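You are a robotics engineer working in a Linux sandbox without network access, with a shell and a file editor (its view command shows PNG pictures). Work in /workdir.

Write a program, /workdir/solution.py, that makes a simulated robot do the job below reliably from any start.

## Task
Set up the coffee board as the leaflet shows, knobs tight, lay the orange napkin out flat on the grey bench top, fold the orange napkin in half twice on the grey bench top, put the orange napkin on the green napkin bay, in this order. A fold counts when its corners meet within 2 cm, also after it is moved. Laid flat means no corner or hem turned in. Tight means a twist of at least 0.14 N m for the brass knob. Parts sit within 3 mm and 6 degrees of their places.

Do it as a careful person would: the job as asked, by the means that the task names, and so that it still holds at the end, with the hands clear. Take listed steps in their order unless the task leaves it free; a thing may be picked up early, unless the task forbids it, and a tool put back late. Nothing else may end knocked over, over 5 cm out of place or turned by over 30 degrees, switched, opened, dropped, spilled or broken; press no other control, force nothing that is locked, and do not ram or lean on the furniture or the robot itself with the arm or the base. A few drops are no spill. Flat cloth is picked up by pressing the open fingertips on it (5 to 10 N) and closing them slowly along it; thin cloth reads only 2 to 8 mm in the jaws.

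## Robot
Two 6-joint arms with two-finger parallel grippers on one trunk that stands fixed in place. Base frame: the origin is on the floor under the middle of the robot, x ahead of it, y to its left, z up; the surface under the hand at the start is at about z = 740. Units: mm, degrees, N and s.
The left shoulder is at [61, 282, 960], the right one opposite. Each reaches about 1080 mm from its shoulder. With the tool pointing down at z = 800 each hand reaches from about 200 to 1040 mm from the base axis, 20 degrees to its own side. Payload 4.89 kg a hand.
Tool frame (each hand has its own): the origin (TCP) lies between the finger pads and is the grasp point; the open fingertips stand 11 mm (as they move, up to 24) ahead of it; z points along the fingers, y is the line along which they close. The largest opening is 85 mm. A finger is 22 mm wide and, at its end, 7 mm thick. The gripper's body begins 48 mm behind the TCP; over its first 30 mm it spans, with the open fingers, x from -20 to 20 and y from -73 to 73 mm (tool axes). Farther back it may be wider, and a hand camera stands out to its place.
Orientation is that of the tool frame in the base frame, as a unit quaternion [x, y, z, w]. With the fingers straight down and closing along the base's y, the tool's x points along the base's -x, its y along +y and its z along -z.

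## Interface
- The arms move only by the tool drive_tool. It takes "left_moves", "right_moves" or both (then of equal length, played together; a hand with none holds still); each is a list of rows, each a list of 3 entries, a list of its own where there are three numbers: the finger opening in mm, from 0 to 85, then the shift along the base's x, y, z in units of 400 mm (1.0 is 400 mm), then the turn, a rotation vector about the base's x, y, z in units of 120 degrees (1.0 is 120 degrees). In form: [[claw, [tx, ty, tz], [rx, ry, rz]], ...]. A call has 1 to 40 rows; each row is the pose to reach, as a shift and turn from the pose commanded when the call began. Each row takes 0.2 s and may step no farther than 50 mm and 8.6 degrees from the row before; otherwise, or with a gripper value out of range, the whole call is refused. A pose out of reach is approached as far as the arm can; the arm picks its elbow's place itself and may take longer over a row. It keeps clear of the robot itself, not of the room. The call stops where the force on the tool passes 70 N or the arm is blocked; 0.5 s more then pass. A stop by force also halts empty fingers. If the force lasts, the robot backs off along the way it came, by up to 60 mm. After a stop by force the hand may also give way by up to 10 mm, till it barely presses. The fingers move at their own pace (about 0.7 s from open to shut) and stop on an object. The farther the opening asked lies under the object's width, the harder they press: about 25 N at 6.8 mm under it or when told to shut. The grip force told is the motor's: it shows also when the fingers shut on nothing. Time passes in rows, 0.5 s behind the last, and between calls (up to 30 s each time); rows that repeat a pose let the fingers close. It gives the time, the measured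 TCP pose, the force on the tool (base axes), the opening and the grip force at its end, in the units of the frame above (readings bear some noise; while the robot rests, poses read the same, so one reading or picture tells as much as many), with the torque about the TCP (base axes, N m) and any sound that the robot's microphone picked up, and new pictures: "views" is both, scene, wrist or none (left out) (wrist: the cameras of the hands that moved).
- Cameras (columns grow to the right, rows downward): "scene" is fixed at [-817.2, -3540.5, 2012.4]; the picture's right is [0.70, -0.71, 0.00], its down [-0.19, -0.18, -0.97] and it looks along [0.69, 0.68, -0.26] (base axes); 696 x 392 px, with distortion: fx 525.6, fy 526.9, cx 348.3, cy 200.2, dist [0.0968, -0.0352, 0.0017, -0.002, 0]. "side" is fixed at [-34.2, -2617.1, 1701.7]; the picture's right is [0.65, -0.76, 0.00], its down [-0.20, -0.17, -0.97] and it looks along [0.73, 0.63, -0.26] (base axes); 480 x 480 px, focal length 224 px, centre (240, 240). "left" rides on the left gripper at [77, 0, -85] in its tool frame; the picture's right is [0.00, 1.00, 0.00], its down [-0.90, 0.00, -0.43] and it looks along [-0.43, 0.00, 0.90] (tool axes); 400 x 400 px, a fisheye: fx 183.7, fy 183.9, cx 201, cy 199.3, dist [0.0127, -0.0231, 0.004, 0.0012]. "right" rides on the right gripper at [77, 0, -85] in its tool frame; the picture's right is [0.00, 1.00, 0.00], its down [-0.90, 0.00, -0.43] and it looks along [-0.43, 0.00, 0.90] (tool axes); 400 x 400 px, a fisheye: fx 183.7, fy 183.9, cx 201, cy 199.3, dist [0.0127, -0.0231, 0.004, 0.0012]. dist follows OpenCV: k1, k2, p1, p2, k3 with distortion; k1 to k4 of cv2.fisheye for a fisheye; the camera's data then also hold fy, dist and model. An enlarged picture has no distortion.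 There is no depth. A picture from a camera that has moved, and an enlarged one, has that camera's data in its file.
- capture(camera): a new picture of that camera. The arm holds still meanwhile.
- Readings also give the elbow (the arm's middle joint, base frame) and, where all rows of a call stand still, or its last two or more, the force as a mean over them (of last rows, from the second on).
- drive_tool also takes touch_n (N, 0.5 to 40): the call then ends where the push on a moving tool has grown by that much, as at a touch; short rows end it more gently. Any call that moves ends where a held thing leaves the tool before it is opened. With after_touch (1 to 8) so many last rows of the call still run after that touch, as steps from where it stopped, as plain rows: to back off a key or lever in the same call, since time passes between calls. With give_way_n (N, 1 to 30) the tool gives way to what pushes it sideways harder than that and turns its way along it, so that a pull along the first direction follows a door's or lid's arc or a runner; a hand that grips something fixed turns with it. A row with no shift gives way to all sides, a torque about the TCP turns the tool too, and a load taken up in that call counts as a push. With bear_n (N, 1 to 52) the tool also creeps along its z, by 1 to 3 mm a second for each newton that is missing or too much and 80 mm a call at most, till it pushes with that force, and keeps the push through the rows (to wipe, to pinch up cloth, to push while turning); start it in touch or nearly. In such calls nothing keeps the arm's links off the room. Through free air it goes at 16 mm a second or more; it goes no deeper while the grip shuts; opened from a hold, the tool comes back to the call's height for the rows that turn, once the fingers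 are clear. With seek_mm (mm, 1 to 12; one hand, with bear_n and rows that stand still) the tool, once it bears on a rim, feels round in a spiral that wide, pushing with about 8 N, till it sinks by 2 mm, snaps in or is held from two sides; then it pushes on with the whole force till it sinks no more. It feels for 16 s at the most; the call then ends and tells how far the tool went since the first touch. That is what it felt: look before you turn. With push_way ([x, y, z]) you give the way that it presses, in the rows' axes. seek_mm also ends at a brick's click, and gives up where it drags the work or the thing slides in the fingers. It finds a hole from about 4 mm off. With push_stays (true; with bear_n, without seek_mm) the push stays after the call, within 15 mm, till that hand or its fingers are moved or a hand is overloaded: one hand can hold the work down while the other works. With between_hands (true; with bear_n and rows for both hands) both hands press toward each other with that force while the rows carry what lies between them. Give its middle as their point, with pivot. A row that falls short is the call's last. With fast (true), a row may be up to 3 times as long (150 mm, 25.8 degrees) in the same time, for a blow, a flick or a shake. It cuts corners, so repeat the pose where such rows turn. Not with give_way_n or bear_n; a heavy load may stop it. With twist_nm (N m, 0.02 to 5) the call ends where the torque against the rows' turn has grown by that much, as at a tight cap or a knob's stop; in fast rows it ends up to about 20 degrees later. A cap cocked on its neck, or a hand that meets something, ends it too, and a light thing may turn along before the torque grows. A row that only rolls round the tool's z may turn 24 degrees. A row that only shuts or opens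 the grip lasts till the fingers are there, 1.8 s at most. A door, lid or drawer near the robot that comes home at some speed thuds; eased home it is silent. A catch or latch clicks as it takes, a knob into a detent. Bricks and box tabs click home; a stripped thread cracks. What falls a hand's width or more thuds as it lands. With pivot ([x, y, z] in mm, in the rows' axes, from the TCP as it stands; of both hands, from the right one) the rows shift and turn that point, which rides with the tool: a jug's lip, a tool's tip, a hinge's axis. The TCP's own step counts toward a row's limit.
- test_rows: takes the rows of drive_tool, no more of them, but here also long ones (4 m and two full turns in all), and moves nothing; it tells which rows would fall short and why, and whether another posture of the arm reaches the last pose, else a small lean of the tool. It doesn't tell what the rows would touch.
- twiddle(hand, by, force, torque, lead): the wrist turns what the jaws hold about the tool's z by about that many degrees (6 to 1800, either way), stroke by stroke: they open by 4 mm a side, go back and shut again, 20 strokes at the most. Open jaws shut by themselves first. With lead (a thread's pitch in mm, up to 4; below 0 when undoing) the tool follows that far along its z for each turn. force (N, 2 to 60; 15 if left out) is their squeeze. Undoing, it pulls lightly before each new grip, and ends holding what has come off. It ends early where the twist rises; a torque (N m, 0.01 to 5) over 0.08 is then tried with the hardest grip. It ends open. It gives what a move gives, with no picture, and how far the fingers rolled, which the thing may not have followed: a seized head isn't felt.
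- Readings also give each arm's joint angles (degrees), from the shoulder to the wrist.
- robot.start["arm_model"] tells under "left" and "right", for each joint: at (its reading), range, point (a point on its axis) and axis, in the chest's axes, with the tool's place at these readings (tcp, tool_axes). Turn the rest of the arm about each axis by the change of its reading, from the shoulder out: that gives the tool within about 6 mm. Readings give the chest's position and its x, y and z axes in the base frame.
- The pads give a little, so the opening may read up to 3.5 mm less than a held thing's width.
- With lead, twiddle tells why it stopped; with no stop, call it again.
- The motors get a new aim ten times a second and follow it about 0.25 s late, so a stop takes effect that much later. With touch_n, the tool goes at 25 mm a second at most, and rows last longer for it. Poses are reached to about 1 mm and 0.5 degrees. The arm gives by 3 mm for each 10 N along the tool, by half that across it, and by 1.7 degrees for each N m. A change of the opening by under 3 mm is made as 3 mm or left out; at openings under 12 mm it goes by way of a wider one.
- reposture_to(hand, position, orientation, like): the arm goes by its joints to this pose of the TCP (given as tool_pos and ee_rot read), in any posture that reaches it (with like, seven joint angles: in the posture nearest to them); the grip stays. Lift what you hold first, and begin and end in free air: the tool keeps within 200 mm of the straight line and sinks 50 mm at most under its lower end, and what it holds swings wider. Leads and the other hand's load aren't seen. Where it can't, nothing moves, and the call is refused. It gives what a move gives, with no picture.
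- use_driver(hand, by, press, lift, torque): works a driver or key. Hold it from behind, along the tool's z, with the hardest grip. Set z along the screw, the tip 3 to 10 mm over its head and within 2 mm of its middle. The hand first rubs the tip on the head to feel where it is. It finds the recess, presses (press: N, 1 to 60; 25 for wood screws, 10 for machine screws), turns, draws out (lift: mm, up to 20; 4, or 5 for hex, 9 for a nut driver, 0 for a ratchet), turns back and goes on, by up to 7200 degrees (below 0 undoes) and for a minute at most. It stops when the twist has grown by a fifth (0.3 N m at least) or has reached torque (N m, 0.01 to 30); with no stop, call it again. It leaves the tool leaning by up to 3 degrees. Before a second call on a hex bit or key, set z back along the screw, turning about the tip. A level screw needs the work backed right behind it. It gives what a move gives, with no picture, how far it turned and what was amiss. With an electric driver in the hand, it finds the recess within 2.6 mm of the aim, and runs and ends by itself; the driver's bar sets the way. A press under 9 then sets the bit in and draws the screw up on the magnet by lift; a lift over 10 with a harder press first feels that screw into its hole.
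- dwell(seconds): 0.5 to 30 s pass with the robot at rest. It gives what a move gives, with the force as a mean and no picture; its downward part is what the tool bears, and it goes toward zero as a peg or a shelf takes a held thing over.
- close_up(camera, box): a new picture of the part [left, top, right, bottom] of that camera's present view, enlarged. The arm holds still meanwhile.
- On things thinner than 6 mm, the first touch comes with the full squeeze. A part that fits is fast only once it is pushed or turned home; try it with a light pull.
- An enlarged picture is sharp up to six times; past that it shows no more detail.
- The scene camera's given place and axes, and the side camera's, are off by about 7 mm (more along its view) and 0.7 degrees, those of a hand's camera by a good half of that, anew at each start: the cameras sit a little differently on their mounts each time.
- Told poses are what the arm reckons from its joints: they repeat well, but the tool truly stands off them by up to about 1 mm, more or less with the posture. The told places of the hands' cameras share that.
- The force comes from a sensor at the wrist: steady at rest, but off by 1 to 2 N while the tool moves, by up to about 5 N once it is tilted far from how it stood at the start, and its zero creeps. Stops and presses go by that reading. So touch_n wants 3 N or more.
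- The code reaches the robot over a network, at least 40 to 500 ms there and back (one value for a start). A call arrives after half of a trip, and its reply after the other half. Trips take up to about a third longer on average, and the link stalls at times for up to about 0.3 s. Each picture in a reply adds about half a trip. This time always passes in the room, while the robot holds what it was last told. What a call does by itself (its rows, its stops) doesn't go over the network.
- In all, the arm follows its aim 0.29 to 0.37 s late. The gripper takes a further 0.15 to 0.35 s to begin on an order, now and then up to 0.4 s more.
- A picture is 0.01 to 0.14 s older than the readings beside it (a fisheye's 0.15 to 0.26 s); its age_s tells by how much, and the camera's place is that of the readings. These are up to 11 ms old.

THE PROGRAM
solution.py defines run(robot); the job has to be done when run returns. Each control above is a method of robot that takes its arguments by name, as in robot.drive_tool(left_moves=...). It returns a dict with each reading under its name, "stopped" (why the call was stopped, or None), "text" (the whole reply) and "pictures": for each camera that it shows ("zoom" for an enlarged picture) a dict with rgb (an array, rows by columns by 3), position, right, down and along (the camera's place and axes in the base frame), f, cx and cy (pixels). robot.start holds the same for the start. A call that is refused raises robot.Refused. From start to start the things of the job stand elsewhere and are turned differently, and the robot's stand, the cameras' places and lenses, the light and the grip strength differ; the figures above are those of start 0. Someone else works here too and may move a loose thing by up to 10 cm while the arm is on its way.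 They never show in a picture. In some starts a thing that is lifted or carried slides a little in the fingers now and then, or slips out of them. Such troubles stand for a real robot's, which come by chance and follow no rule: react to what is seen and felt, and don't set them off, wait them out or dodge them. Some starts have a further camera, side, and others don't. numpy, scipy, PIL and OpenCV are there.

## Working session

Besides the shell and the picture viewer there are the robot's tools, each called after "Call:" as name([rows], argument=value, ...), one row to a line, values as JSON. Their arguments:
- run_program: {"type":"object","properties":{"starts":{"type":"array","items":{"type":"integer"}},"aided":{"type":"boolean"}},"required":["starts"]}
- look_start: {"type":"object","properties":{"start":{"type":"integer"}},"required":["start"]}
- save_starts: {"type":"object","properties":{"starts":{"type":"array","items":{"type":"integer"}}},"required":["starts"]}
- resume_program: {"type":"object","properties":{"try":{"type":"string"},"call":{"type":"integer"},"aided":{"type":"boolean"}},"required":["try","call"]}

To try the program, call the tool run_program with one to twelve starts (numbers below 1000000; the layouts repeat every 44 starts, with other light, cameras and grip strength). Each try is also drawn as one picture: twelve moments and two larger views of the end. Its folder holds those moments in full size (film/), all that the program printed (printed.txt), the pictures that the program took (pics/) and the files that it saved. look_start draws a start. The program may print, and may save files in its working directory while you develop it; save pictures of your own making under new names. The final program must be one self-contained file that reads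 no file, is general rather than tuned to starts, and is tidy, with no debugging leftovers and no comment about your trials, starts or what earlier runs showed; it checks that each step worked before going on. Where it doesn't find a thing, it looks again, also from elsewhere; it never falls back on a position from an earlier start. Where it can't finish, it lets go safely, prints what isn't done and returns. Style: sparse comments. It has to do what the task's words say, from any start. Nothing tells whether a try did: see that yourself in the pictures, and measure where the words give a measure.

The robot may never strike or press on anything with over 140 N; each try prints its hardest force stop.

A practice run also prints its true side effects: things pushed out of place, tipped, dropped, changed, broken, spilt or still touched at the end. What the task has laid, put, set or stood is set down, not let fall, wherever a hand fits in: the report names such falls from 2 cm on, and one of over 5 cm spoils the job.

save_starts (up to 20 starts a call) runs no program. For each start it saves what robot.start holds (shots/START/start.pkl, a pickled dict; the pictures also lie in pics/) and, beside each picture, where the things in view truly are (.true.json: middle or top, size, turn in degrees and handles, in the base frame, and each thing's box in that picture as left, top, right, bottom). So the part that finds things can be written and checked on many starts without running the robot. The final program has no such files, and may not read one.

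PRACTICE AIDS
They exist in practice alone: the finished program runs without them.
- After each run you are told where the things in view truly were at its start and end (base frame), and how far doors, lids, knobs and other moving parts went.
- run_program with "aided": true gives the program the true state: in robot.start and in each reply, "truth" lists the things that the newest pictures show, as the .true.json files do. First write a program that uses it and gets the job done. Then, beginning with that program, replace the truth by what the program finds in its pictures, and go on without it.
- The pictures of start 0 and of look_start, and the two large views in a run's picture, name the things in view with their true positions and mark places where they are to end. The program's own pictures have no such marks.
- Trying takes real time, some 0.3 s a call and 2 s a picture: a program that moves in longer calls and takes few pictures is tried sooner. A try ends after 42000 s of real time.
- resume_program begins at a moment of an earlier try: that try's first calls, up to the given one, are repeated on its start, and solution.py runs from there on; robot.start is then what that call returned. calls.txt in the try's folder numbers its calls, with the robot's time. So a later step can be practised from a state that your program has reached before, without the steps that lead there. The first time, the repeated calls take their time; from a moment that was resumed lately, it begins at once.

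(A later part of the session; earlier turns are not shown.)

Call:
run_program(starts=[135,136,137,138,139,140,141,142,143,144,145,146])

```text
start 135: the program ran to its end; ended at 2076 s after 880 calls; force stops 0; side effects: none; picture: runs/076_start135/film.png
truly, at the start (base frame, mm): coffee board middle [706.0, 348.0, 753.0], turned -92.0 degrees; stand bridge middle [756.0, 41.0, 745.0], turned -104.0 degrees; coffee dripper middle [520.0, 282.0, 771.0], turned 93.0 degrees; stand post middle [680.0, -117.0, 811.0], turned -75.0 degrees; stand post middle [694.0, -171.0, 811.0], turned -75.0 degrees; mesh filter middle [508.0, 379.0, 762.0], turned -94.0 degrees; enamel mug middle [493.0, 477.0, 770.0], turned -103.0 degrees; sugar pot middle [660.0, 608.0, 760.0], turned -85.0 degrees; milk pot middle [517.0, 180.0, 767.0], turned -136.0 degrees; small water glass middle [473.0, -4.0, 771.0], turned -165.0 degrees; sugar pot lid middle [559.0, 703.0, 752.0], turned -52.0 degrees; brass knob middle [771.0, -146.0, 748.0], turned -51.0 degrees; brass knob middle [866.0, -326.0, 748.0], turned 168.0 degrees; orange napkin middle [613.0, -6.0, 757.0], its own corners [[687.0, 113.0, 742.0], [696.0, 36.0, 741.0], [516.0, -89.0, 741.0], [591.0, 20.0, 774.0]], 30% lying open; grey bench top top [780.0, 150.0, 740.0], turned -90.0 degrees; green napkin bay top [709.0, 446.0, 748.0], turned -92.0 degrees
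truly, at the end (base frame, mm): coffee board middle [706.0, 346.0, 753.0], turned -92.0 degrees; stand bridge middle [750.0, 251.0, 863.0], turned -93.0 degrees; coffee dripper middle [750.0, 251.0, 887.0], turned 151.0 degrees; stand post middle [752.0, 309.0, 813.0], turned -4.0 degrees; stand post middle [748.0, 195.0, 813.0], turned -94.0 degrees; mesh filter middle [750.0, 252.0, 898.0], turned -171.0 degrees; enamel mug middle [740.0, 253.0, 778.0], turned -93.0 degrees; sugar pot middle [647.0, 316.0, 768.0], turned 152.0 degrees; milk pot middle [644.0, 253.0, 775.0], turned -93.0 degrees; small water glass middle [641.0, 191.0, 779.0], turned -108.0 degrees; sugar pot lid middle [647.0, 316.0, 793.0], turned -130.0 degrees; brass knob middle [748.0, 195.0, 876.0], turned -61.0 degrees; brass knob middle [752.0, 309.0, 876.0], turned 155.0 degrees; orange napkin middle [709.0, 441.0, 752.0], its own corners [[654.0, 508.0, 754.0], [656.0, 510.0, 754.0], [654.0, 513.0, 749.0], [651.0, 504.0, 753.0]], 25% lying open; grey bench top top [780.0, 150.0, 740.0], turned -90.0 degrees; green napkin bay top [710.0, 444.0, 748.0], turned -92.0 degrees

start 136: the program ran to its end; ended at 5177 s after 2173 calls; force stops 0; side effects: none; picture: runs/076_start136/film.png
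truly, at the start (base frame, mm): coffee board middle [783.0, 249.0, 753.0], turned -91.0 degrees; stand bridge middle [996.0, -164.0, 745.0], turned -122.0 degrees; coffee dripper middle [587.0, 173.0, 771.0], turned -68.0 degrees; stand post middle [851.0, -133.0, 811.0], turned -101.0 degrees; stand post middle [840.0, -188.0, 811.0], turned -101.0 degrees; mesh filter middle [602.0, 284.0, 762.0], turned -82.0 degrees; enamel mug middle [586.0, 404.0, 770.0], turned -83.0 degrees; sugar pot middle [675.0, 515.0, 760.0], turned -28.0 degrees; milk pot middle [632.0, 5.0, 767.0], turned 163.0 degrees; small water glass middle [773.0, -1.0, 771.0], turned -2.0 degrees; sugar pot lid middle [594.0, 523.0, 752.0], turned 93.0 degrees; brass knob middle [895.0, -343.0, 748.0], turned -97.0 degrees; brass knob middle [787.0, -297.0, 748.0], turned -77.0 degrees; orange napkin middle [665.0, -187.0, 756.0], its own corners [[741.0, -88.0, 741.0], [744.0, -143.0, 743.0], [600.0, -270.0, 741.0], [623.0, -195.0, 741.0]], 32% lying open; grey bench top top [880.0, 50.0, 740.0], turned -90.0 degrees; green napkin bay top [784.0, 347.0, 748.0], turned -91.0 degrees
truly, at the end (base frame, mm): coffee board middle [783.0, 248.0, 753.0], turned -91.0 degrees; stand bridge middle [831.0, 155.0, 863.0], turned -91.0 degrees; coffee dripper middle [830.0, 154.0, 887.0], turned -113.0 degrees; stand post middle [831.0, 212.0, 813.0], turned -92.0 degrees; stand post middle [830.0, 97.0, 813.0], turned -93.0 degrees; mesh filter middle [831.0, 154.0, 898.0], turned -22.0 degrees; enamel mug middle [820.0, 155.0, 778.0], turned -92.0 degrees; sugar pot middle [726.0, 217.0, 768.0], turned -43.0 degrees; milk pot middle [723.0, 152.0, 775.0], turned -138.0 degrees; small water glass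 middle [723.0, 91.0, 779.0], turned 26.0 degrees; sugar pot lid middle [726.0, 217.0, 793.0], turned 18.0 degrees; brass knob middle [830.0, 97.0, 876.0], turned -47.0 degrees; brass knob middle [831.0, 212.0, 876.0], turned -90.0 degrees; orange napkin middle [667.0, -180.0, 743.0], its own corners [[563.0, -57.0, 746.0], [552.0, -288.0, 746.0], [791.0, -302.0, 745.0], [783.0, -61.0, 741.0]], 83% lying open; grey bench top top [880.0, 50.0, 740.0], turned -90.0 degrees; green napkin bay top [785.0, 346.0, 748.0], turned -91.0 degrees
Not done: laying the napkin flat, folding it twice and putting it on its bay (the napkin would not lie flat).

start 137: the program ran to its end; ended at 1504 s after 647 calls; force stops 0; side effects: none; picture: runs/076_start137/film.png
truly, at the start (base frame, mm): coffee board middle [752.0, 283.0, 753.0], turned -92.0 degrees; stand bridge middle [804.0, -8.0, 745.0], turned -81.0 degrees; coffee dripper middle [578.0, 182.0, 771.0], turned 33.0 degrees; stand post middle [787.0, -184.0, 811.0], turned -124.0 degrees; stand post middle [756.0, -230.0, 811.0], turned -124.0 degrees; mesh filter middle [574.0, 314.0, 762.0], turned -91.0 degrees; enamel mug middle [663.0, 652.0, 770.0], turned 26.0 degrees; sugar pot middle [598.0, 462.0, 760.0], turned -53.0 degrees; milk pot middle [542.0, 87.0, 767.0], turned -68.0 degrees; small water glass middle [515.0, -66.0, 771.0], turned 98.0 degrees; sugar pot lid middle [783.0, 535.0, 752.0], turned -90.0 degrees; brass knob middle [867.0, -286.0, 748.0], turned -103.0 degrees; brass knob middle [887.0, -158.0, 748.0], turned 85.0 degrees; orange napkin middle [662.0, -117.0, 757.0], its own corners [[757.0, -33.0, 741.0], [750.0, -96.0, 743.0], [578.0, -177.0, 741.0],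 [554.0, -74.0, 741.0]], 35% lying open; grey bench top top [830.0, 100.0, 740.0], turned -90.0 degrees; green napkin bay top [754.0, 381.0, 748.0], turned -92.0 degrees
truly, at the end (base frame, mm): coffee board middle [752.0, 284.0, 753.0], turned -91.0 degrees; stand bridge middle [798.0, 190.0, 863.0], turned -91.0 degrees; coffee dripper middle [798.0, 190.0, 887.0], turned -15.0 degrees; stand post middle [799.0, 247.0, 813.0], turned -93.0 degrees; stand post middle [796.0, 132.0, 813.0], turned -94.0 degrees; mesh filter middle [798.0, 189.0, 898.0], turned -33.0 degrees; enamel mug middle [788.0, 191.0, 778.0], turned -92.0 degrees; sugar pot middle [695.0, 253.0, 768.0], turned -99.0 degrees; milk pot middle [691.0, 189.0, 775.0], turned -25.0 degrees; small water glass middle [690.0, 127.0, 779.0], turned -174.0 degrees; sugar pot lid middle [695.0, 253.0, 793.0], turned -166.0 degrees; brass knob middle [796.0, 132.0, 876.0], turned -39.0 degrees; brass knob middle [799.0, 247.0, 876.0], turned -49.0 degrees; orange napkin middle [752.0, 386.0, 751.0], its own corners [[695.0, 448.0, 758.0], [693.0, 451.0, 758.0], [697.0, 450.0, 751.0], [689.0, 452.0, 749.0]], 26% lying open; grey bench top top [830.0, 100.0, 740.0], turned -90.0 degrees; green napkin bay top [755.0, 382.0, 748.0], turned -91.0 degrees

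start 138: the program ran to its end; ended at 1300 s after 516 calls; force stops 0; side effects: none; picture: runs/076_start138/film.png
truly, at the start (base frame, mm): coffee board middle [744.0, 375.0, 753.0], turned -93.0 degrees; stand bridge middle [812.0, 67.0, 745.0], turned -104.0 degrees; coffee dripper middle [537.0, 273.0, 771.0], turned -93.0 degrees; stand post middle [832.0, -74.0, 811.0], turned -117.0 degrees; stand post middle [806.0, -124.0, 811.0], turned -117.0 degrees; mesh filter middle [572.0, 386.0, 762.0], turned -73.0 degrees; enamel mug middle [539.0, 499.0, 770.0], turned 86.0 degrees; sugar pot middle [665.0, 677.0, 760.0], turned 108.0 degrees; milk pot middle [569.0, 64.0, 767.0], turned -31.0 degrees; small water glass middle [556.0, 174.0, 771.0], turned 164.0 degrees; sugar pot lid middle [570.0, 613.0, 752.0], turned -174.0 degrees; brass knob middle [1004.0, -120.0, 748.0], turned 151.0 degrees; brass knob middle [891.0, -324.0, 748.0], turned 66.0 degrees; orange napkin middle [603.0, -75.0, 756.0], its own corners [[703.0, 22.0, 750.0], [687.0, -51.0, 741.0], [490.0, -122.0, 741.0], [569.0, -93.0, 749.0]], 27% lying open; grey bench top top [830.0, 150.0, 740.0], turned -90.0 degrees; green napkin bay top [749.0, 473.0, 748.0], turned -93.0 degrees
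truly, at the end (base frame, mm): coffee board middle [744.0, 374.0, 753.0], turned -93.0 degrees; stand bridge middle [788.0, 279.0, 863.0], turned -93.0 degrees; coffee dripper middle [788.0, 279.0, 887.0], turned -158.0 degrees; stand post middle [790.0, 337.0, 813.0], turned -94.0 degrees; stand post middle [785.0, 222.0, 813.0], turned -95.0 degrees; mesh filter middle [788.0, 280.0, 898.0], turned 14.0 degrees; enamel mug middle [778.0, 281.0, 778.0], turned -93.0 degrees; sugar pot middle [685.0, 346.0, 768.0], turned 60.0 degrees; milk pot middle [681.0, 281.0, 775.0], turned 57.0 degrees; small water glass middle [679.0, 220.0, 779.0], turned -139.0 degrees; sugar pot lid middle [685.0, 346.0, 793.0], turned 109.0 degrees; brass knob middle [790.0, 337.0, 876.0], turned 105.0 degrees; brass knob middle [785.0, 222.0, 876.0], turned 62.0 degrees; orange napkin middle [748.0, 471.0, 751.0], its own corners [[687.0, 532.0, 754.0], [687.0, 539.0, 751.0], [692.0, 536.0, 750.0], [687.0, 536.0, 749.0]], 26% lying open; grey bench top top [830.0, 150.0, 740.0], turned -90.0 degrees; green napkin bay top [749.0, 472.0, 748.0], turned -93.0 degrees

start 139: the program ran to its end; ended at 331 s after 175 calls; force stops 0; side effects: none; picture: runs/076_start139/film.png
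truly, at the start (base frame, mm): coffee board middle [715.0, 449.0, 753.0], turned -91.0 degrees; stand bridge middle [758.0, 123.0, 745.0], turned 104.0 degrees; coffee dripper middle [477.0, 368.0, 771.0], turned 162.0 degrees; stand post middle [814.0, -12.0, 811.0], turned -88.0 degrees; stand post middle [816.0, -68.0, 811.0], turned -88.0 degrees; mesh filter middle [525.0, 483.0, 762.0], turned -9.0 degrees; enamel mug middle [530.0, 600.0, 770.0], turned -117.0 degrees; sugar pot middle [651.0, 734.0, 760.0], turned -152.0 degrees; milk pot middle [561.0, 196.0, 767.0], turned 151.0 degrees; small water glass middle [551.0, 268.0, 771.0], turned 158.0 degrees; sugar pot lid middle [500.0, 731.0, 752.0], turned 154.0 degrees; brass knob middle [820.0, -280.0, 748.0], turned -71.0 degrees; brass knob middle [757.0, -45.0, 748.0], turned -76.0 degrees; orange napkin middle [590.0, 62.0, 754.0], its own corners [[681.0, 166.0, 743.0], [679.0, 96.0, 741.0], [477.0, 5.0, 750.0], [578.0, 81.0, 783.0]], 31% lying open; grey bench top top [780.0, 250.0, 740.0], turned -90.0 degrees; green napkin bay top [718.0, 547.0, 748.0], turned -91.0 degrees
truly, at the end (base frame, mm): coffee board middle [716.0, 450.0, 753.0], turned -91.0 degrees; stand bridge middle [762.0, 356.0, 863.0], turned -91.0 degrees; coffee dripper middle [477.0, 368.0, 771.0], turned 162.0 degrees; stand post middle [763.0, 414.0, 813.0], turned -1.0 degrees; stand post middle [761.0, 299.0, 813.0], turned -91.0 degrees; mesh filter middle [525.0, 483.0, 762.0], turned -9.0 degrees; enamel mug middle [751.0, 356.0, 778.0], turned -92.0 degrees; sugar pot middle [651.0, 734.0, 760.0], turned -152.0 degrees; milk pot middle [561.0, 196.0, 767.0], turned 151.0 degrees; small water glass middle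 [551.0, 268.0, 771.0], turned 158.0 degrees; sugar pot lid middle [500.0, 731.0, 752.0], turned 154.0 degrees; brass knob middle [820.0, -280.0, 748.0], turned -71.0 degrees; brass knob middle [869.0, 241.0, 751.0], turned -178.0 degrees; orange napkin middle [590.0, 62.0, 754.0], its own corners [[681.0, 166.0, 743.0], [679.0, 96.0, 741.0], [477.0, 5.0, 750.0], [578.0, 81.0, 783.0]], 31% lying open; grey bench top top [780.0, 250.0, 740.0], turned -90.0 degrees; green napkin bay top [718.0, 547.0, 748.0], turned -91.0 degrees
Not done: setting up the coffee board, laying the napkin flat, folding it twice and putting it on its bay (neither hand can get at the knob).

start 140: the program ran to its end; ended at 2553 s after 1106 calls; force stops 0; side effects: none; picture: runs/076_start140/film.png
truly, at the start (base frame, mm): coffee board middle [703.0, 230.0, 753.0], turned -87.0 degrees; stand bridge middle [757.0, -122.0, 745.0], turned -94.0 degrees; coffee dripper middle [538.0, 152.0, 771.0], turned -180.0 degrees; stand post middle [890.0, -180.0, 811.0], turned -63.0 degrees; stand post middle [915.0, -230.0, 811.0], turned -63.0 degrees; mesh filter middle [454.0, 305.0, 762.0], turned 121.0 degrees; enamel mug middle [508.0, 436.0, 770.0], turned -13.0 degrees; sugar pot middle [491.0, 536.0, 760.0], turned -105.0 degrees; milk pot middle [552.0, 292.0, 767.0], turned 85.0 degrees; small water glass middle [536.0, -12.0, 771.0], turned 103.0 degrees; sugar pot lid middle [616.0, 488.0, 752.0], turned -82.0 degrees; brass knob middle [670.0, -219.0, 748.0], turned 24.0 degrees; brass knob middle [824.0, -288.0, 748.0], turned 6.0 degrees; orange napkin middle [580.0, -154.0, 756.0], its own corners [[656.0, -38.0, 742.0], [657.0, -133.0, 741.0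], [478.0, -232.0, 759.0], [560.0, -151.0, 758.0]], 29% lying open; grey bench top top [780.0, 50.0, 740.0], turned -90.0 degrees; green napkin bay top [699.0, 328.0, 748.0], turned -87.0 degrees
truly, at the end (base frame, mm): coffee board middle [703.0, 230.0, 753.0], turned -87.0 degrees; stand bridge middle [756.0, 140.0, 863.0], turned 93.0 degrees; coffee dripper middle [756.0, 140.0, 887.0], turned -176.0 degrees; stand post middle [753.0, 197.0, 813.0], turned 1.0 degrees; stand post middle [758.0, 83.0, 813.0], turned -89.0 degrees; mesh filter middle [756.0, 140.0, 898.0], turned 64.0 degrees; enamel mug middle [745.0, 139.0, 778.0], turned -89.0 degrees; sugar pot middle [646.0, 196.0, 768.0], turned -148.0 degrees; milk pot middle [650.0, 132.0, 775.0], turned 133.0 degrees; small water glass middle [652.0, 70.0, 779.0], turned -151.0 degrees; sugar pot lid middle [646.0, 196.0, 793.0], turned -154.0 degrees; brass knob middle [753.0, 197.0, 876.0], turned 25.0 degrees; brass knob middle [758.0, 83.0, 876.0], turned -13.0 degrees; orange napkin middle [700.0, 325.0, 751.0], its own corners [[642.0, 390.0, 752.0], [638.0, 392.0, 749.0], [639.0, 389.0, 750.0], [639.0, 391.0, 750.0]], 26% lying open; grey bench top top [780.0, 50.0, 740.0], turned -90.0 degrees; green napkin bay top [699.0, 328.0, 748.0], turned -87.0 degrees

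start 141: the program ran to its end; ended at 551 s after 290 calls; force stops 0; side effects: none; picture: runs/076_start141/film.png
truly, at the start (base frame, mm): coffee board middle [761.0, 381.0, 753.0], turned -93.0 degrees; stand bridge middle [817.0, 42.0, 745.0], turned -50.0 degrees; coffee dripper middle [569.0, 243.0, 771.0], turned -86.0 degrees; stand post middle [793.0, -101.0, 811.0], turned -99.0 degrees; stand post middle [785.0, -156.0, 811.0], turned -99.0 degrees; mesh filter middle [561.0, 399.0, 762.0], turned 110.0 degrees; enamel mug middle [649.0, 650.0, 770.0], turned -83.0 degrees; sugar pot middle [523.0, 502.0, 760.0], turned 10.0 degrees; milk pot middle [583.0, 87.0, 767.0], turned -117.0 degrees; small water glass middle [699.0, 121.0, 771.0], turned 93.0 degrees; sugar pot lid middle [602.0, 528.0, 752.0], turned 165.0 degrees; brass knob middle [950.0, -21.0, 748.0], turned -76.0 degrees; brass knob middle [878.0, -173.0, 748.0], turned 176.0 degrees; orange napkin middle [600.0, -72.0, 756.0], its own corners [[712.0, 2.0, 748.0], [683.0, -68.0, 741.0], [486.0, -125.0, 741.0], [489.0, -23.0, 742.0]], 31% lying open; grey bench top top [830.0, 150.0, 740.0], turned -90.0 degrees; green napkin bay top [766.0, 479.0, 748.0], turned -93.0 degrees
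truly, at the end (base frame, mm): coffee board middle [761.0, 380.0, 753.0], turned -93.0 degrees; stand bridge middle [797.0, 218.0, 787.0], turned 43.0 degrees; coffee dripper middle [569.0, 243.0, 771.0], turned -86.0 degrees; stand post middle [807.0, 343.0, 813.0], turned 177.0 degrees; stand post middle [800.0, 226.0, 813.0], turned -93.0 degrees; mesh filter middle [561.0, 399.0, 762.0], turned 110.0 degrees; enamel mug middle [793.0, 286.0, 778.0], turned -94.0 degrees; sugar pot middle [523.0, 502.0, 760.0], turned 10.0 degrees; milk pot middle [583.0, 87.0, 767.0], turned -117.0 degrees; small water glass middle [699.0, 121.0, 771.0], turned 93.0 degrees; sugar pot lid middle [602.0, 528.0, 752.0], turned 165.0 degrees; brass knob middle [950.0, -21.0, 748.0], turned -76.0 degrees; brass knob middle [878.0, -173.0, 748.0], turned 176.0 degrees; orange napkin middle [600.0, -72.0, 756.0], its own corners [[712.0, 2.0, 748.0], [683.0, -68.0, 741.0], [486.0, -125.0, 741.0], [489.0, -23.0, 742.0]], 31% lying open; grey bench top top [830.0, 150.0, 740.0], turned -90.0 degrees; green napkin bay top [766.0, 478.0, 748.0], turned -93.0 degrees
Not done: setting up the coffee board, laying the napkin flat, folding it twice and putting it on its bay (the bridge is not to be found on the bench).

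start 142: the program ran to its end; ended at 3031 s after 1320 calls; force stops 0; side effects: none; picture: runs/076_start142/film.png
truly, at the start (base frame, mm): coffee board middle [754.0, 394.0, 753.0], turned -92.0 degrees; stand bridge middle [782.0, 101.0, 745.0], turned -86.0 degrees; coffee dripper middle [586.0, 330.0, 771.0], turned -5.0 degrees; stand post middle [926.0, -51.0, 811.0], turned -63.0 degrees; stand post middle [951.0, -101.0, 811.0], turned -63.0 degrees; mesh filter middle [535.0, 428.0, 762.0], turned -7.0 degrees; enamel mug middle [574.0, 525.0, 770.0], turned -90.0 degrees; sugar pot middle [613.0, 639.0, 760.0], turned -99.0 degrees; milk pot middle [625.0, 136.0, 767.0], turned 81.0 degrees; small water glass middle [597.0, 238.0, 771.0], turned -3.0 degrees; sugar pot lid middle [509.0, 624.0, 752.0], turned -162.0 degrees; brass knob middle [727.0, -193.0, 748.0], turned 119.0 degrees; brass knob middle [729.0, -290.0, 748.0], turned -62.0 degrees; orange napkin middle [602.0, -31.0, 753.0], its own corners [[674.0, 78.0, 741.0], [687.0, 9.0, 741.0], [512.0, -97.0, 741.0], [474.0, -17.0, 741.0]], 37% lying open; grey bench top top [830.0, 200.0, 740.0], turned -90.0 degrees; green napkin bay top [757.0, 492.0, 748.0], turned -92.0 degrees
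truly, at the end (base frame, mm): coffee board middle [754.0, 394.0, 753.0], turned -92.0 degrees; stand bridge middle [799.0, 299.0, 863.0], turned -92.0 degrees; coffee dripper middle [799.0, 300.0, 887.0], turned 50.0 degrees; stand post middle [801.0, 357.0, 813.0], turned -3.0 degrees; stand post middle [797.0, 242.0, 813.0], turned -94.0 degrees; mesh filter middle [799.0, 300.0, 898.0], turned 66.0 degrees; enamel mug middle [789.0, 299.0, 778.0], turned -87.0 degrees; sugar pot middle [694.0, 364.0, 768.0], turned -123.0 degrees; milk pot middle [693.0, 299.0, 775.0], turned -92.0 degrees; small water glass middle [691.0, 238.0, 779.0], turned 53.0 degrees; sugar pot lid middle [694.0, 364.0, 793.0], turned 122.0 degrees; brass knob middle [801.0, 357.0, 876.0], turned 115.0 degrees; brass knob middle [797.0, 242.0, 876.0], turned -60.0 degrees; orange napkin middle [637.0, -42.0, 742.0], its own corners [[502.0, 69.0, 741.0], [510.0, -176.0, 741.0], [781.0, -176.0, 742.0], [762.0, 95.0, 741.0]], 93% lying open; grey bench top top [830.0, 200.0, 740.0], turned -90.0 degrees; green napkin bay top [757.0, 492.0, 748.0], turned -92.0 degrees
Not done: laying the napkin flat, folding it twice and putting it on its bay (the napkin would not lie flat).

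start 143: the program ran to its end; ended at 1938 s after 819 calls; force stops 0; side effects: none; picture: runs/076_start143/film.png
truly, at the start (base frame, mm): coffee board middle [710.0, 403.0, 753.0], turned -92.0 degrees; stand bridge middle [789.0, -297.0, 745.0], turned -67.0 degrees; coffee dripper middle [494.0, 313.0, 771.0], turned 4.0 degrees; stand post middle [875.0, -75.0, 811.0], turned -75.0 degrees; stand post middle [889.0, -129.0, 811.0], turned -75.0 degrees; mesh filter middle [532.0, 417.0, 762.0], turned -110.0 degrees; enamel mug middle [517.0, 558.0, 770.0], turned 144.0 degrees; sugar pot middle [578.0, 654.0, 760.0], turned 146.0 degrees; milk pot middle [482.0, 159.0, 767.0], turned -42.0 degrees; small water glass middle [560.0, 229.0, 771.0], turned -94.0 degrees; sugar pot lid middle [557.0, 745.0, 752.0], turned 114.0 degrees; brass knob middle [766.0, 54.0, 748.0], turned 0.0 degrees; brass knob middle [632.0, -79.0, 748.0], turned -6.0 degrees; orange napkin middle [561.0, -20.0, 757.0], its own corners [[672.0, 48.0, 741.0], [658.0, -9.0, 741.0], [432.0, -57.0, 741.0], [542.0, -39.0, 767.0]], 27% lying open; grey bench top top [780.0, 200.0, 740.0], turned -90.0 degrees; green napkin bay top [714.0, 500.0, 748.0], turned -92.0 degrees
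truly, at the end (base frame, mm): coffee board middle [710.0, 402.0, 753.0], turned -92.0 degrees; stand bridge middle [755.0, 309.0, 863.0], turned 88.0 degrees; coffee dripper middle [755.0, 309.0, 887.0], turned 76.0 degrees; stand post middle [757.0, 365.0, 813.0], turned -4.0 degrees; stand post middle [753.0, 251.0, 813.0], turned -93.0 degrees; mesh filter middle [755.0, 309.0, 898.0], turned -55.0 degrees; enamel mug middle [745.0, 309.0, 778.0], turned -92.0 degrees; sugar pot middle [651.0, 374.0, 768.0], turned 144.0 degrees; milk pot middle [648.0, 308.0, 775.0], turned -14.0 degrees; small water glass middle [646.0, 247.0, 779.0], turned -37.0 degrees; sugar pot lid middle [651.0, 373.0, 793.0], turned 38.0 degrees; brass knob middle [757.0, 365.0, 876.0], turned 66.0 degrees; brass knob middle [753.0, 252.0, 876.0], turned 65.0 degrees; orange napkin middle [711.0, 503.0, 751.0], its own corners [[658.0, 571.0, 756.0], [656.0, 572.0, 755.0], [656.0, 570.0, 750.0], [648.0, 573.0, 749.0]], 27% lying open; grey bench top top [780.0, 200.0, 740.0], turned -90.0 degrees; green napkin bay top [714.0, 500.0, 748.0], turned -92.0 degrees

start 144: the program ran to its end; ended at 1609 s after 605 calls; force stops 0; side effects: none; picture: runs/076_start144/film.png
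truly, at the start (base frame, mm): coffee board middle [772.0, 204.0, 753.0], turned -91.0 degrees; stand bridge middle [820.0, -140.0, 745.0], turned -94.0 degrees; coffee dripper middle [534.0, 46.0, 771.0], turned -97.0 degrees; stand post middle [756.0, -257.0, 811.0], turned -94.0 degrees; stand post middle [752.0, -313.0, 811.0], turned -94.0 degrees; mesh filter middle [584.0, 253.0, 762.0], turned 43.0 degrees; enamel mug middle [665.0, 514.0, 770.0], turned -66.0 degrees; sugar pot middle [593.0, 391.0, 760.0], turned 53.0 degrees; milk pot middle [622.0, 27.0, 767.0], turned -154.0 degrees; small water glass middle [556.0, -110.0, 771.0], turned -96.0 degrees; sugar pot lid middle [523.0, 486.0, 752.0], turned 157.0 degrees; brass knob middle [863.0, -424.0, 748.0], turned -99.0 degrees; brass knob middle [712.0, -396.0, 748.0], turned 100.0 degrees; orange napkin middle [657.0, -128.0, 756.0], its own corners [[752.0, -43.0, 741.0], [737.0, -99.0, 740.0], [572.0, -187.0, 741.0], [577.0, -107.0, 773.0]], 30% lying open; grey bench top top [830.0, 0.0, 740.0], turned -90.0 degrees; green napkin bay top [774.0, 302.0, 748.0], turned -91.0 degrees
truly, at the end (base frame, mm): coffee board middle [772.0, 207.0, 753.0], turned -91.0 degrees; stand bridge middle [818.0, 113.0, 863.0], turned -91.0 degrees; coffee dripper middle [818.0, 113.0, 887.0], turned -103.0 degrees; stand post middle [819.0, 170.0, 813.0], turned -2.0 degrees; stand post middle [817.0, 56.0, 813.0], turned -93.0 degrees; mesh filter middle [818.0, 113.0, 898.0], turned 88.0 degrees; enamel mug middle [807.0, 114.0, 778.0], turned -91.0 degrees; sugar pot middle [713.0, 176.0, 768.0], turned 5.0 degrees; milk pot middle [712.0, 111.0, 775.0], turned -96.0 degrees; small water glass middle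 [711.0, 50.0, 779.0], turned -7.0 degrees; sugar pot lid middle [713.0, 176.0, 793.0], turned 81.0 degrees; brass knob middle [819.0, 170.0, 876.0], turned -63.0 degrees; brass knob middle [817.0, 56.0, 876.0], turned 47.0 degrees; orange napkin middle [778.0, 301.0, 752.0], its own corners [[726.0, 370.0, 760.0], [722.0, 371.0, 752.0], [723.0, 372.0, 750.0], [722.0, 369.0, 749.0]], 25% lying open; grey bench top top [830.0, 0.0, 740.0], turned -90.0 degrees; green napkin bay top [774.0, 305.0, 748.0], turned -91.0 degrees

start 145: the program ran to its end; ended at 416 s after 258 calls; force stops 0; side effects: none; picture: runs/076_start145/film.png
truly, at the start (base frame, mm): coffee board middle [723.0, 221.0, 753.0], turned -91.0 degrees; stand bridge middle [682.0, -344.0, 745.0], turned 160.0 degrees; coffee dripper middle [522.0, 182.0, 771.0], turned 121.0 degrees; stand post middle [743.0, -102.0, 811.0], turned -77.0 degrees; stand post middle [756.0, -157.0, 811.0], turned -77.0 degrees; mesh filter middle [493.0, 298.0, 762.0], turned 100.0 degrees; enamel mug middle [647.0, 526.0, 770.0], turned -3.0 degrees; sugar pot middle [501.0, 568.0, 760.0], turned 156.0 degrees; milk pot middle [488.0, -26.0, 767.0], turned -93.0 degrees; small water glass middle [474.0, 84.0, 771.0], turned -152.0 degrees; sugar pot lid middle [553.0, 435.0, 752.0], turned 155.0 degrees; brass knob middle [938.0, -157.0, 748.0], turned -53.0 degrees; brass knob middle [884.0, -297.0, 748.0], turned -86.0 degrees; orange napkin middle [600.0, -206.0, 755.0], its own corners [[675.0, -85.0, 741.0], [683.0, -169.0, 742.0], [504.0, -299.0, 744.0], [578.0, -211.0, 748.0]], 30% lying open; grey bench top top [780.0, 50.0, 740.0], turned -90.0 degrees; green napkin bay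 top [725.0, 319.0, 748.0], turned -91.0 degrees
truly, at the end (base frame, mm): coffee board middle [723.0, 222.0, 753.0], turned -91.0 degrees; stand bridge middle [682.0, -344.0, 745.0], turned 160.0 degrees; coffee dripper middle [522.0, 182.0, 771.0], turned 121.0 degrees; stand post middle [771.0, 187.0, 813.0], turned -1.0 degrees; stand post middle [575.0, -123.0, 748.0], turned -39.0 degrees; mesh filter middle [493.0, 298.0, 762.0], turned 100.0 degrees; enamel mug middle [647.0, 526.0, 770.0], turned -3.0 degrees; sugar pot middle [501.0, 568.0, 760.0], turned 156.0 degrees; milk pot middle [488.0, -26.0, 767.0], turned -93.0 degrees; small water glass middle [474.0, 84.0, 771.0], turned -152.0 degrees; sugar pot lid middle [553.0, 435.0, 752.0], turned 155.0 degrees; brass knob middle [938.0, -157.0, 748.0], turned -53.0 degrees; brass knob middle [884.0, -297.0, 748.0], turned -86.0 degrees; orange napkin middle [600.0, -208.0, 753.0], its own corners [[668.0, -82.0, 742.0], [683.0, -168.0, 742.0], [504.0, -299.0, 743.0], [575.0, -215.0, 747.0]], 32% lying open; grey bench top top [780.0, 50.0, 740.0], turned -90.0 degrees; green napkin bay top [724.0, 320.0, 748.0], turned -91.0 degrees
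Not done: setting up the coffee board, laying the napkin flat, folding it twice and putting it on its bay (there is no bare spot for the post).

start 146: the program ran to its end; ended at 186 s after 114 calls; force stops 0; side effects: none; picture: runs/076_start146/film.png
truly, at the start (base frame, mm): coffee board middle [711.0, 326.0, 753.0], turned -88.0 degrees; stand bridge middle [773.0, -14.0, 745.0], turned -78.0 degrees; coffee dripper middle [510.0, 279.0, 771.0], turned -92.0 degrees; stand post middle [871.0, -95.0, 811.0], turned -71.0 degrees; stand post middle [890.0, -148.0, 811.0], turned -71.0 degrees; mesh filter middle [525.0, 381.0, 762.0], turned -90.0 degrees; enamel mug middle [459.0, 515.0, 770.0], turned -49.0 degrees; sugar pot middle [548.0, 466.0, 760.0], turned -83.0 degrees; milk pot middle [464.0, 108.0, 767.0], turned -75.0 degrees; small water glass middle [535.0, 92.0, 771.0], turned -33.0 degrees; sugar pot lid middle [694.0, 578.0, 752.0], turned -44.0 degrees; brass knob middle [732.0, -182.0, 748.0], turned -176.0 degrees; brass knob middle [918.0, -213.0, 748.0], turned -46.0 degrees; orange napkin middle [599.0, -18.0, 761.0], its own corners [[682.0, 62.0, 747.0], [681.0, 25.0, 741.0], [481.0, -59.0, 744.0], [604.0, -19.0, 785.0]], 25% lying open; grey bench top top [780.0, 150.0, 740.0], turned -90.0 degrees; green napkin bay top [708.0, 424.0, 748.0], turned -88.0 degrees
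truly, at the end (base frame, mm): coffee board middle [711.0, 326.0, 753.0], turned -88.0 degrees; stand bridge middle [773.0, -14.0, 745.0], turned -78.0 degrees; coffee dripper middle [510.0, 279.0, 771.0], turned -92.0 degrees; stand post middle [509.0, 22.0, 805.0], turned 2.0 degrees; stand post middle [890.0, -148.0, 811.0], turned -71.0 degrees; mesh filter middle [525.0, 381.0, 762.0], turned -90.0 degrees; enamel mug middle [459.0, 515.0, 770.0], turned -49.0 degrees; sugar pot middle [548.0, 466.0, 760.0], turned -83.0 degrees; milk pot middle [464.0, 108.0, 767.0], turned -75.0 degrees; small water glass middle [538.0, 42.0, 760.0], turned -2.0 degrees; sugar pot lid middle [694.0, 578.0, 752.0], turned -44.0 degrees; brass knob middle [732.0, -182.0, 748.0], turned -176.0 degrees; brass knob middle [918.0, -213.0, 748.0], turned -46.0 degrees; orange napkin middle [599.0, -18.0, 761.0], its own corners [[682.0, 62.0, 747.0], [681.0, 25.0, 741.0], [481.0, -59.0, 744.0], [604.0, -19.0, 785.0]], 25% lying open; grey bench top top [780.0, 150.0, 740.0], turned -90.0 degrees; green napkin bay top [708.0, 424.0, 748.0], turned -88.0 degrees
Not done: setting up the coffee board, laying the napkin flat, folding it twice and putting it on its bay (there is no bare spot for the post).
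```

```bash
cd /workdir; ls runs/076_start146; ls runs/076_start146/pics | head -5; ls runs/076_start146/pics | wc -l; cut -c1-170 runs/076_start146/calls.txt | sed -n 20,114p
```

```text
calls.txt
film
film.png
pics
printed.txt
solution.py
000_left.json
000_left.png
000_right.json
000_right.png
000_scene.json
120
20 44.1 s drive_tool
21 44.3 s capture
22 45.2 s close_up
23 45.7 s close_up
24 46.6 s close_up
25 47.1 s close_up
26 47.6 s close_up
27 48.0 s close_up
28 48.5 s close_up
29 48.9 s close_up
30 52.2 s drive_tool
31 52.5 s capture
32 55.7 s drive_tool
33 60.5 s drive_tool
34 60.7 s close_up
35 64.5 s drive_tool
36 64.8 s close_up
37 68.6 s drive_tool
38 68.8 s close_up
39 74.0 s drive_tool
40 77.1 s drive_tool
41 77.4 s close_up
42 81.2 s drive_tool
43 81.4 s close_up
44 84.6 s drive_tool
45 84.8 s capture
46 85.6 s close_up
47 86.0 s close_up
48 86.4 s close_up
49 86.9 s close_up
50 87.3 s close_up
51 90.2 s drive_tool
52 90.5 s capture
53 95.7 s drive_tool
54 101.3 s drive_tool
55 101.5 s close_up
56 103.8 s drive_tool
57 107.3 s drive_tool
58 109.1 s drive_tool
59 110.6 s drive_tool
60 114.2 s drive_tool
61 114.4 s close_up
62 115.1 s close_up
63 116.7 s drive_tool
64 118.3 s drive_tool
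65 118.6 s close_up
66 120.7 s drive_tool
67 120.9 s close_up
68 121.4 s close_up
69 123.0 s drive_tool
70 125.4 s drive_tool
71 125.7 s close_up
72 128.0 s drive_tool
73 128.2 s close_up
74 128.7 s close_up
75 130.3 s drive_tool
76 132.9 s drive_tool
77 133.2 s close_up
78 135.2 s drive_tool
79 135.5 s close_up
80 135.9 s close_up
81 137.5 s drive_tool
82 139.6 s drive_tool
83 141.2 s drive_tool
84 141.4 s close_up
85 144.5 s drive_tool
86 144.8 s close_up
87 145.3 s capture
88 147.0 s drive_tool
89 149.0 s drive_tool
90 149.2 s close_up
91 152.2 s drive_tool
92 152.4 s close_up
93 152.9 s capture
94 154.6 s drive_tool
95 156.4 s drive_tool
96 156.7 s close_up
97 159.7 s drive_tool
98 160.0 s close_up
99 160.5 s capture
100 162.1 s drive_tool
101 163.9 s drive_tool
102 164.1 s close_up
103 167.1 s drive_tool
104 167.3 s close_up
105 167.8 s capture
106 169.4 s drive_tool
107 171.3 s drive_tool
108 171.6 s close_up
109 173.1 s drive_tool
110 174.8 s drive_tool
111 178.5 s drive_tool
112 179.9 s drive_tool
113 181.2 s drive_tool
114 185.7 s drive_tool
```

View /workdir/runs/076_start146/film.png

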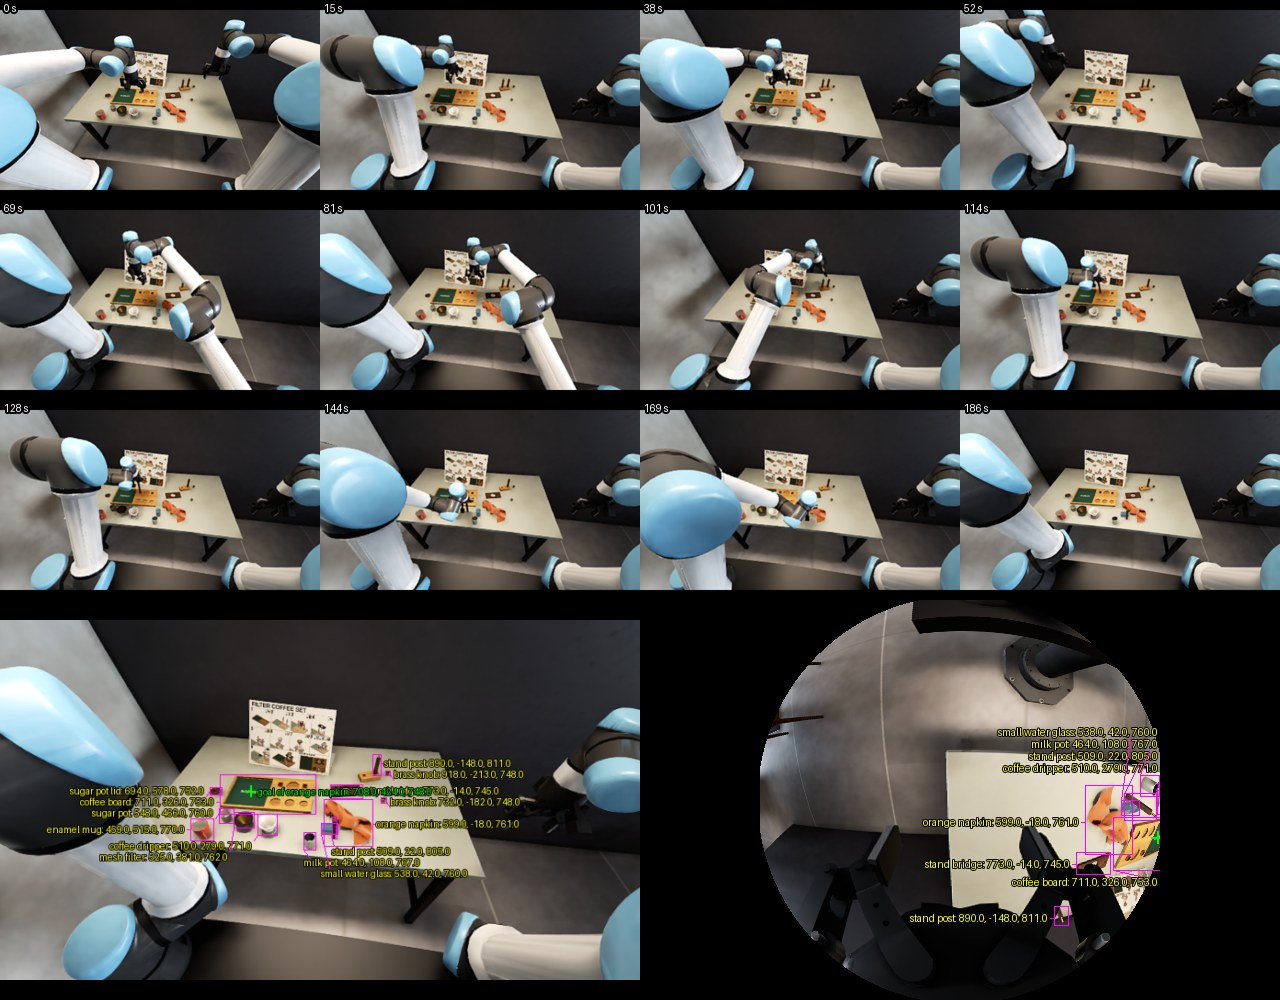

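```bash
cd /workdir; cat dev/mk.sh; cat dev/full.py; cat src/a_core.py | sed -n 95,230p
```

```text
#!/bin/bash
# usage: mk.sh experiment.py  -> solution.py = src + dev helpers + experiment
cd /workdir; cat src/*.py dev/devhead.py "$@" > solution.py; python3 -c "import ast;ast.parse(open('/workdir/solution.py').read())"; date
import traceback
_run=run
def run(robot):
    _CAP[0]=1700
    try: _run(robot)
    except Exception as e: log('CRASH',traceback.format_exc()[-900:] if not isinstance(e,Capped) else 'capped')
    def rot(self):
        return Rot.from_quat(self.bot.now[self.name + "_ee_rot"])

    @property
    def width(self):
        return self.bot.now[self.name + "_gripper_width"]

    @property
    def force(self):
        return np.array(self.bot.now[self.name + "_contact_force"], float)

    @property
    def other(self):
        return self.bot.right if self.side > 0 else self.bot.left

    def posture(self, pos, rot):
        """Reach to spare (mm), last joint's angle, wrist's side bend and the first wrist joint's place."""
        x, _, z = rot.as_matrix().T
        wrist = pos - self.length * z - self.base
        swing = heading(wrist) + self.side * np.degrees(np.arcsin(min(1.0, self.offset / norm(wrist[:2]))))
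        ahead, across = way(swing), way(swing + 90)
        link = unit(np.cross(z, across))
        joint = wrist - self.link * link
        stretch = np.hypot(joint @ ahead, joint[2])
        roll = np.degrees(np.arctan2(np.cross(-link, x) @ z, -link @ x))
        bend = np.degrees(np.arcsin(z @ across))
        return min(self.span - stretch, stretch - 230), roll, bend, self.base + joint - (joint @ across) * across

    def reaches(self, pos, turn, spare=6.0):
        slack, roll, bend, _ = self.posture(np.asarray(pos, float), frame(*turn))
        return slack > spare and abs(roll) < 170 and abs(bend) < 62

    def unwound(self, start, turn0, pos, turn):
        """The yaw to turn to, counted the way round that the last joint allows."""
        best = None
        for extra in (0, 360, -360):
            goal = np.array([turn0[0] + wrap(turn[0] - turn0[0]) + extra, turn[1], turn[2]])
            rolls = [self.posture(start + (pos - start) * s, frame(*(turn0 + (goal - turn0) * s)))[1]
                     for s in np.linspace(0, 1, 9)]
            worst = np.abs(np.degrees(np.unwrap(np.radians(rolls)))).max()
            if best is None or worst < best[0] - 1:
                best = (worst, goal)
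        return best[1]

    def plan(self, stops, step=48.0, rows=None):
        """Rows through the stops; a stop is (position, turn or None, opening or None)."""
        pos, turn, out = self.pos, self.turn.copy(), []
        lag = (self.rot * frame(*turn).inv()).as_rotvec()
        for k, stop in enumerate(stops):
            goal, aim, claw = (list(stop) + [None, None])[:3]
            goal = pos if goal is None else np.asarray(goal, float)
            aim = turn if aim is None else self.unwound(pos, turn, goal, (list(aim) + [0.0, 0.0])[:3])
            self.claw = self.claw if claw is None else float(np.clip(claw, 0, 85))
            change = np.abs(aim - turn)
            upright = max(abs(aim[1]), abs(turn[1])) < 1e-6 and norm(goal - pos) < 1e-6 and not lag.any()
            angle = np.hypot(change[0] + change[2], change[1]) + np.degrees(norm(lag))
            n = int(max(1, np.ceil(norm(goal - pos) / step), np.ceil(angle / (22 if upright else 8.3))))
            n = rows[k] if rows else n
            for s in np.arange(1, n + 1) / n:
                out.append((self.claw, pos + (goal - pos) * s,
                            Rot.from_rotvec(lag * (1 - s)) * frame(*(turn + (aim - turn) * s))))
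            pos, turn, lag = goal, aim, np.zeros(3)
        self.turn = turn
        return out

    def go(self, *stops, step=48.0, **options):
        return self.bot.drive({self: self.plan(stops, step)}, **options)

    def shift(self, by, rows=1, claw=None, **options):
        """A straight move counted from the commanded pose, for use in contact."""
        self.claw = self.claw if claw is None else float(np.clip(claw, 0, 85))
        moves = [[self.claw, list(np.asarray(by, float) * k / rows / 400), [0, 0, 0]] for k in range(1, rows + 1)]
        return self.bot.call("drive_tool", **{self.name + "_moves": moves}, **options)

    def grip(self, claw):
        self.shift([0, 0, 0], 2, claw)
        return self.width


class Bot:
    def __init__(self, robot):
        self.robot, self.now = robot, dict(robot.start)
        self.left, self.right = Hand(self, "left"), Hand(self, "right")
        self.hands, self.deadline = (self.left, self.right), 9000.0

    def call(self, name, **arguments):
        if self.now["time"] > self.deadline:
            self.deadline = np.inf
            raise Lost("it takes too long")
        try:
            reply = getattr(self.robot, name)(**arguments)
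        except self.robot.Refused as refusal:
            raise Trouble(f"the robot refused {name}: {refusal}") from refusal
        self.now.update(reply)
        trace(self, name, arguments, reply)  #dev
        return reply

    def drive(self, plans, on_cloth=False, **options):
        """Plays planned rows of one or both hands; cloth that brushes off a finger does not end the move."""
        base = {hand: (hand.pos, hand.rot) for hand in plans}
        total, first = max(len(rows) for rows in plans.values()), 0
        while True:
            moves, last = {hand: [] for hand in plans}, first
            while last < total and last - first < 40:
                rows = {hand: rows[min(last, len(rows) - 1)] for hand, rows in plans.items()}
                turns = {hand: (row[2] * base[hand][1].inv()).as_rotvec(degrees=True) for hand, row in rows.items()}
                if max(norm(t) for t in turns.values()) > 168:
                    break
                for hand, row in rows.items():
                    moves[hand].append([row[0], list((row[1] - base[hand][0]) / 400), list(turns[hand] / 120)])
                last += 1
            reply = self.call("drive_tool", **{hand.name + "_moves": rows for hand, rows in moves.items()}, **options)
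            brushed = re.search(r"row (\d+).*left the tool", reply["stopped"] or "")
            if on_cloth and brushed:
                first, base = min(first + int(brushed[1]), last) - 1, {hand: (hand.pos, hand.rot) for hand in plans}
            elif last >= total or reply["stopped"]:
                return reply
            else:
                first, base = last, {hand: rows[min(last, len(rows)) - 1][1:] for hand, rows in plans.items()}

    def together(self, left, right, step=48.0, **options):
        """Both hands pass their stops at the same moments."""
        counts = []
        for k in range(1, len(left) + 1):
            lengths = []
            for hand, stops in zip(self.hands, (left, right)):
                kept = hand.turn, hand.claw
                before = len(hand.plan(stops[:k - 1], step))
                hand.turn, hand.claw = kept
                lengths.append(len(hand.plan(stops[:k], step)) - before)
                hand.turn, hand.claw = kept
            counts.append(max(lengths))
        return self.drive({self.left: self.left.plan(left, rows=counts),
                           self.right: self.right.plan(right, rows=counts)}, **options)
```

```bash
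cd /workdir; cat src/f_moves.py; ls dev
```

```text
# ---------------------------------------------------------------- moving about

def within_reach(hand, pos, turn):
    pos = np.array(pos, float)
    for _ in range(80):
        if hand.posture(pos, frame(*turn))[0] > 4:
            break
        pos += 5 * unit(at(hand.base - pos, 0)) * (1 if norm((pos - hand.base)[:2]) > 600 else -1)
    return pos


def guarded(reply):
    if reply["stopped"]:
        raise Trouble(f"a move was stopped: {reply['stopped']}")


def way_to(scene, hand, goal, turn, opening=None, load=None):
    """Stops that lead up, across and down to the goal, no higher than the things on the way demand."""
    start, goal = hand.pos, np.asarray(goal, float)
    turn = hand.unwound(start, hand.turn, goal, (list(turn) + [0.0, 0.0])[:3])
    level = 0.0
    for s in np.linspace(0, 1, int(max(norm((goal - start)[:2]) / 15, np.abs(turn - hand.turn).max() / 10)) + 2):
        pos, lean = at(start + (goal - start) * s, 900), hand.turn + (turn - hand.turn) * s
        points = body(hand, pos, lean, max(hand.width, opening or 0))
        if load is not None:
            points = np.r_[points, load.kind.hull(Place(pos, frame(*lean)) * load.held)]
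        level = max(level, 900 + scene.headroom(points, [load]))
    high = [at(start, max(level, start[2])), at(goal, max(level, goal[2]))]
    return [(within_reach(hand, high[0], hand.turn),), (within_reach(hand, high[1], turn), turn, opening), (goal,), (None,), (None,)]


def travel(scene, hand, goal, turn, opening=None, load=None):
    guarded(hand.go(*way_to(scene, hand, goal, turn, opening, load)))


def park(scene, hand):
    """Takes a hand out of the other's way."""
    spot = np.array([430.0, 90 + hand.side * 560, 1010.0])
    if norm(hand.pos - spot) > 30:
        travel(scene, hand, spot, (0, 0), 85)


def look_over(scene, hand, spot, yaw=0.0, z=1080.0):
    """Holds the camera high over a spot, or as near to that as the arm reaches."""
    park(scene, hand.other)
    turn = (yaw, np.interp(spot[0], (600, 700), (0, 10)))
    travel(scene, hand, within_reach(hand, at(spot, z) + 60 * way(yaw), turn), turn, 85)


def calibrate(scene, hand):
    """Finds how the camera really sits on the hand, from several views of the board."""
    board = scene.one(BOARD)
    park(scene, hand.other)
    middle, views = board.place.world([93, 0, 16]), []
    for yaw, offset in ((0, (-40, 60, 290)), (75, (10, 70, 190)), (150, (-70, 30, 240)), (-75, (-30, -110, 230)),
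                        (0, (20, -90, 180)), (-150, (-90, -10, 210))):
        pos = within_reach(hand, middle + offset, (yaw, 0))
        if hand.reaches(pos, (yaw, 0), 0):
            travel(scene, hand, pos, (yaw, 0), 85)
            views.append(close_up(hand, ring(middle, 125)))
            keep('cal', views[-1])  #dev
    for start in [board.place.pos, *ring(board.place.pos, 9, 6), *ring(board.place.pos, 18, 10)]:
        place = fit(BOARD.edges, Place(start, board.place.rot), views, [8, 8, 0, 0, 0, 2], (9, 7, 5, 4, 3, 2, 1.2, 0.8, 0.5), mount=True)
        log('calibrated', hand.name, hand.mount, place.pos, place.yaw, np.array([support(BOARD.edges, place, v) for v in views]))  #dev
        if np.mean([support(BOARD.edges, place, view) for view in views]) > 0.8:
            board.place = place
            return True
        hand.mount = np.zeros(6)
    return False


def find_all(scene, kinds=COUNTS):
    """Looks from one place after another until none of these kinds is missing."""
    left, right = scene.bot.hands
    spots = [(left, (700, 300), 0), (right, (780, -120), 0), (left, (600, 560), 20), (right, (620, -150), -20),
             (left, (620, 80), -20), (right, (850, 0), 50), (right, (850, -300), -50), (left, (800, 620), 40),
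             (left, (520, 300), 0), (left, (560, 720), 0), (right, (520, -50), 0)]
    for hand, spot, yaw in spots:
        if not set(kinds) & set(scene.missing()):
            break
        look_over(scene, hand, spot, yaw)
        scene.scan(hand, kinds)
    log('missing', [k.name for k in scene.missing() if k in kinds])  #dev


def survey(scene):
    scene.bot.together(*[[(at(hand.pos, max(hand.pos[2], 1060)), None, 85)] for hand in scene.bot.hands])
    find_all(scene, [BOARD, LEAFLET])
    for hand, spots in zip(scene.bot.hands, ([(580, 200), (580, 500)], [(580, -60), (800, -120)])):
        if not any(calibrate(scene, hand) for _ in range(2)):
            raise Trouble(f"the {hand.name} camera could not be checked against the board")
        for spot in spots:
            look_over(scene, hand, spot)
            scene.scan(hand, [kind for kind in COUNTS if hand.side < 0 or kind not in (HOLDER, POST, KNOB)])
    find_all(scene)


F.npy
c1.py
c10.py
c11.py
c12.py
c13.py
c14.py
c2.py
c3.py
c4.py
c5.py
c6.py
c7.py
c8.py
c9.py
cam.py
cl.py
col.py
cx.py
d1.py
d2.py
d3.py
d4.py
dab_old.py
devhead.py
ed.py
f1.py
f2.py
f3.py
f4.py
f5.py
ff.py
final.py
fs.py
full.py
g1.py
g2.py
ha.py
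ha2.py
k1.py
k10.py
k2.py
k3.py
k4.py
k5.py
k6.py
k7.py
k8.py
k9.py
l1.py
l2.py
last.sh
lay.py
leaf.py
leaflets.json
leaflets.pkl
lib.py
m.png
m0.png
m2.png
m4.png
m8.png
mb.py
mg.py
mk.sh
mkstates.py
mont.py
mounts.pkl
mp.py
n1.py
n2.py
naph.py
naps.py
nl.sh
ns.py
old_cloth.py
ov.py
p1.py
pf.py
pf2.py
pf3.py
pf4.py
pv.py
q1.py
reach.py
s1.py
shim.py
sn1.py
sn2.py
sn3.py
st.py
states.py
states2.py
sumb.sh
t1.py
t2.py
t20.py
t21.py
t22.py
t3.py
t30.py
t31.py
t32.py
t33.py
t34.py
t35.py
t36.py
t37.py
t38.py
t4.py
t5.py
td.py
tl.py
u1.py
u2.py
u3.py
u4.py
u5.py
u6.py
u7.py
u8.py
x0.py
x1.py
xb.py
```

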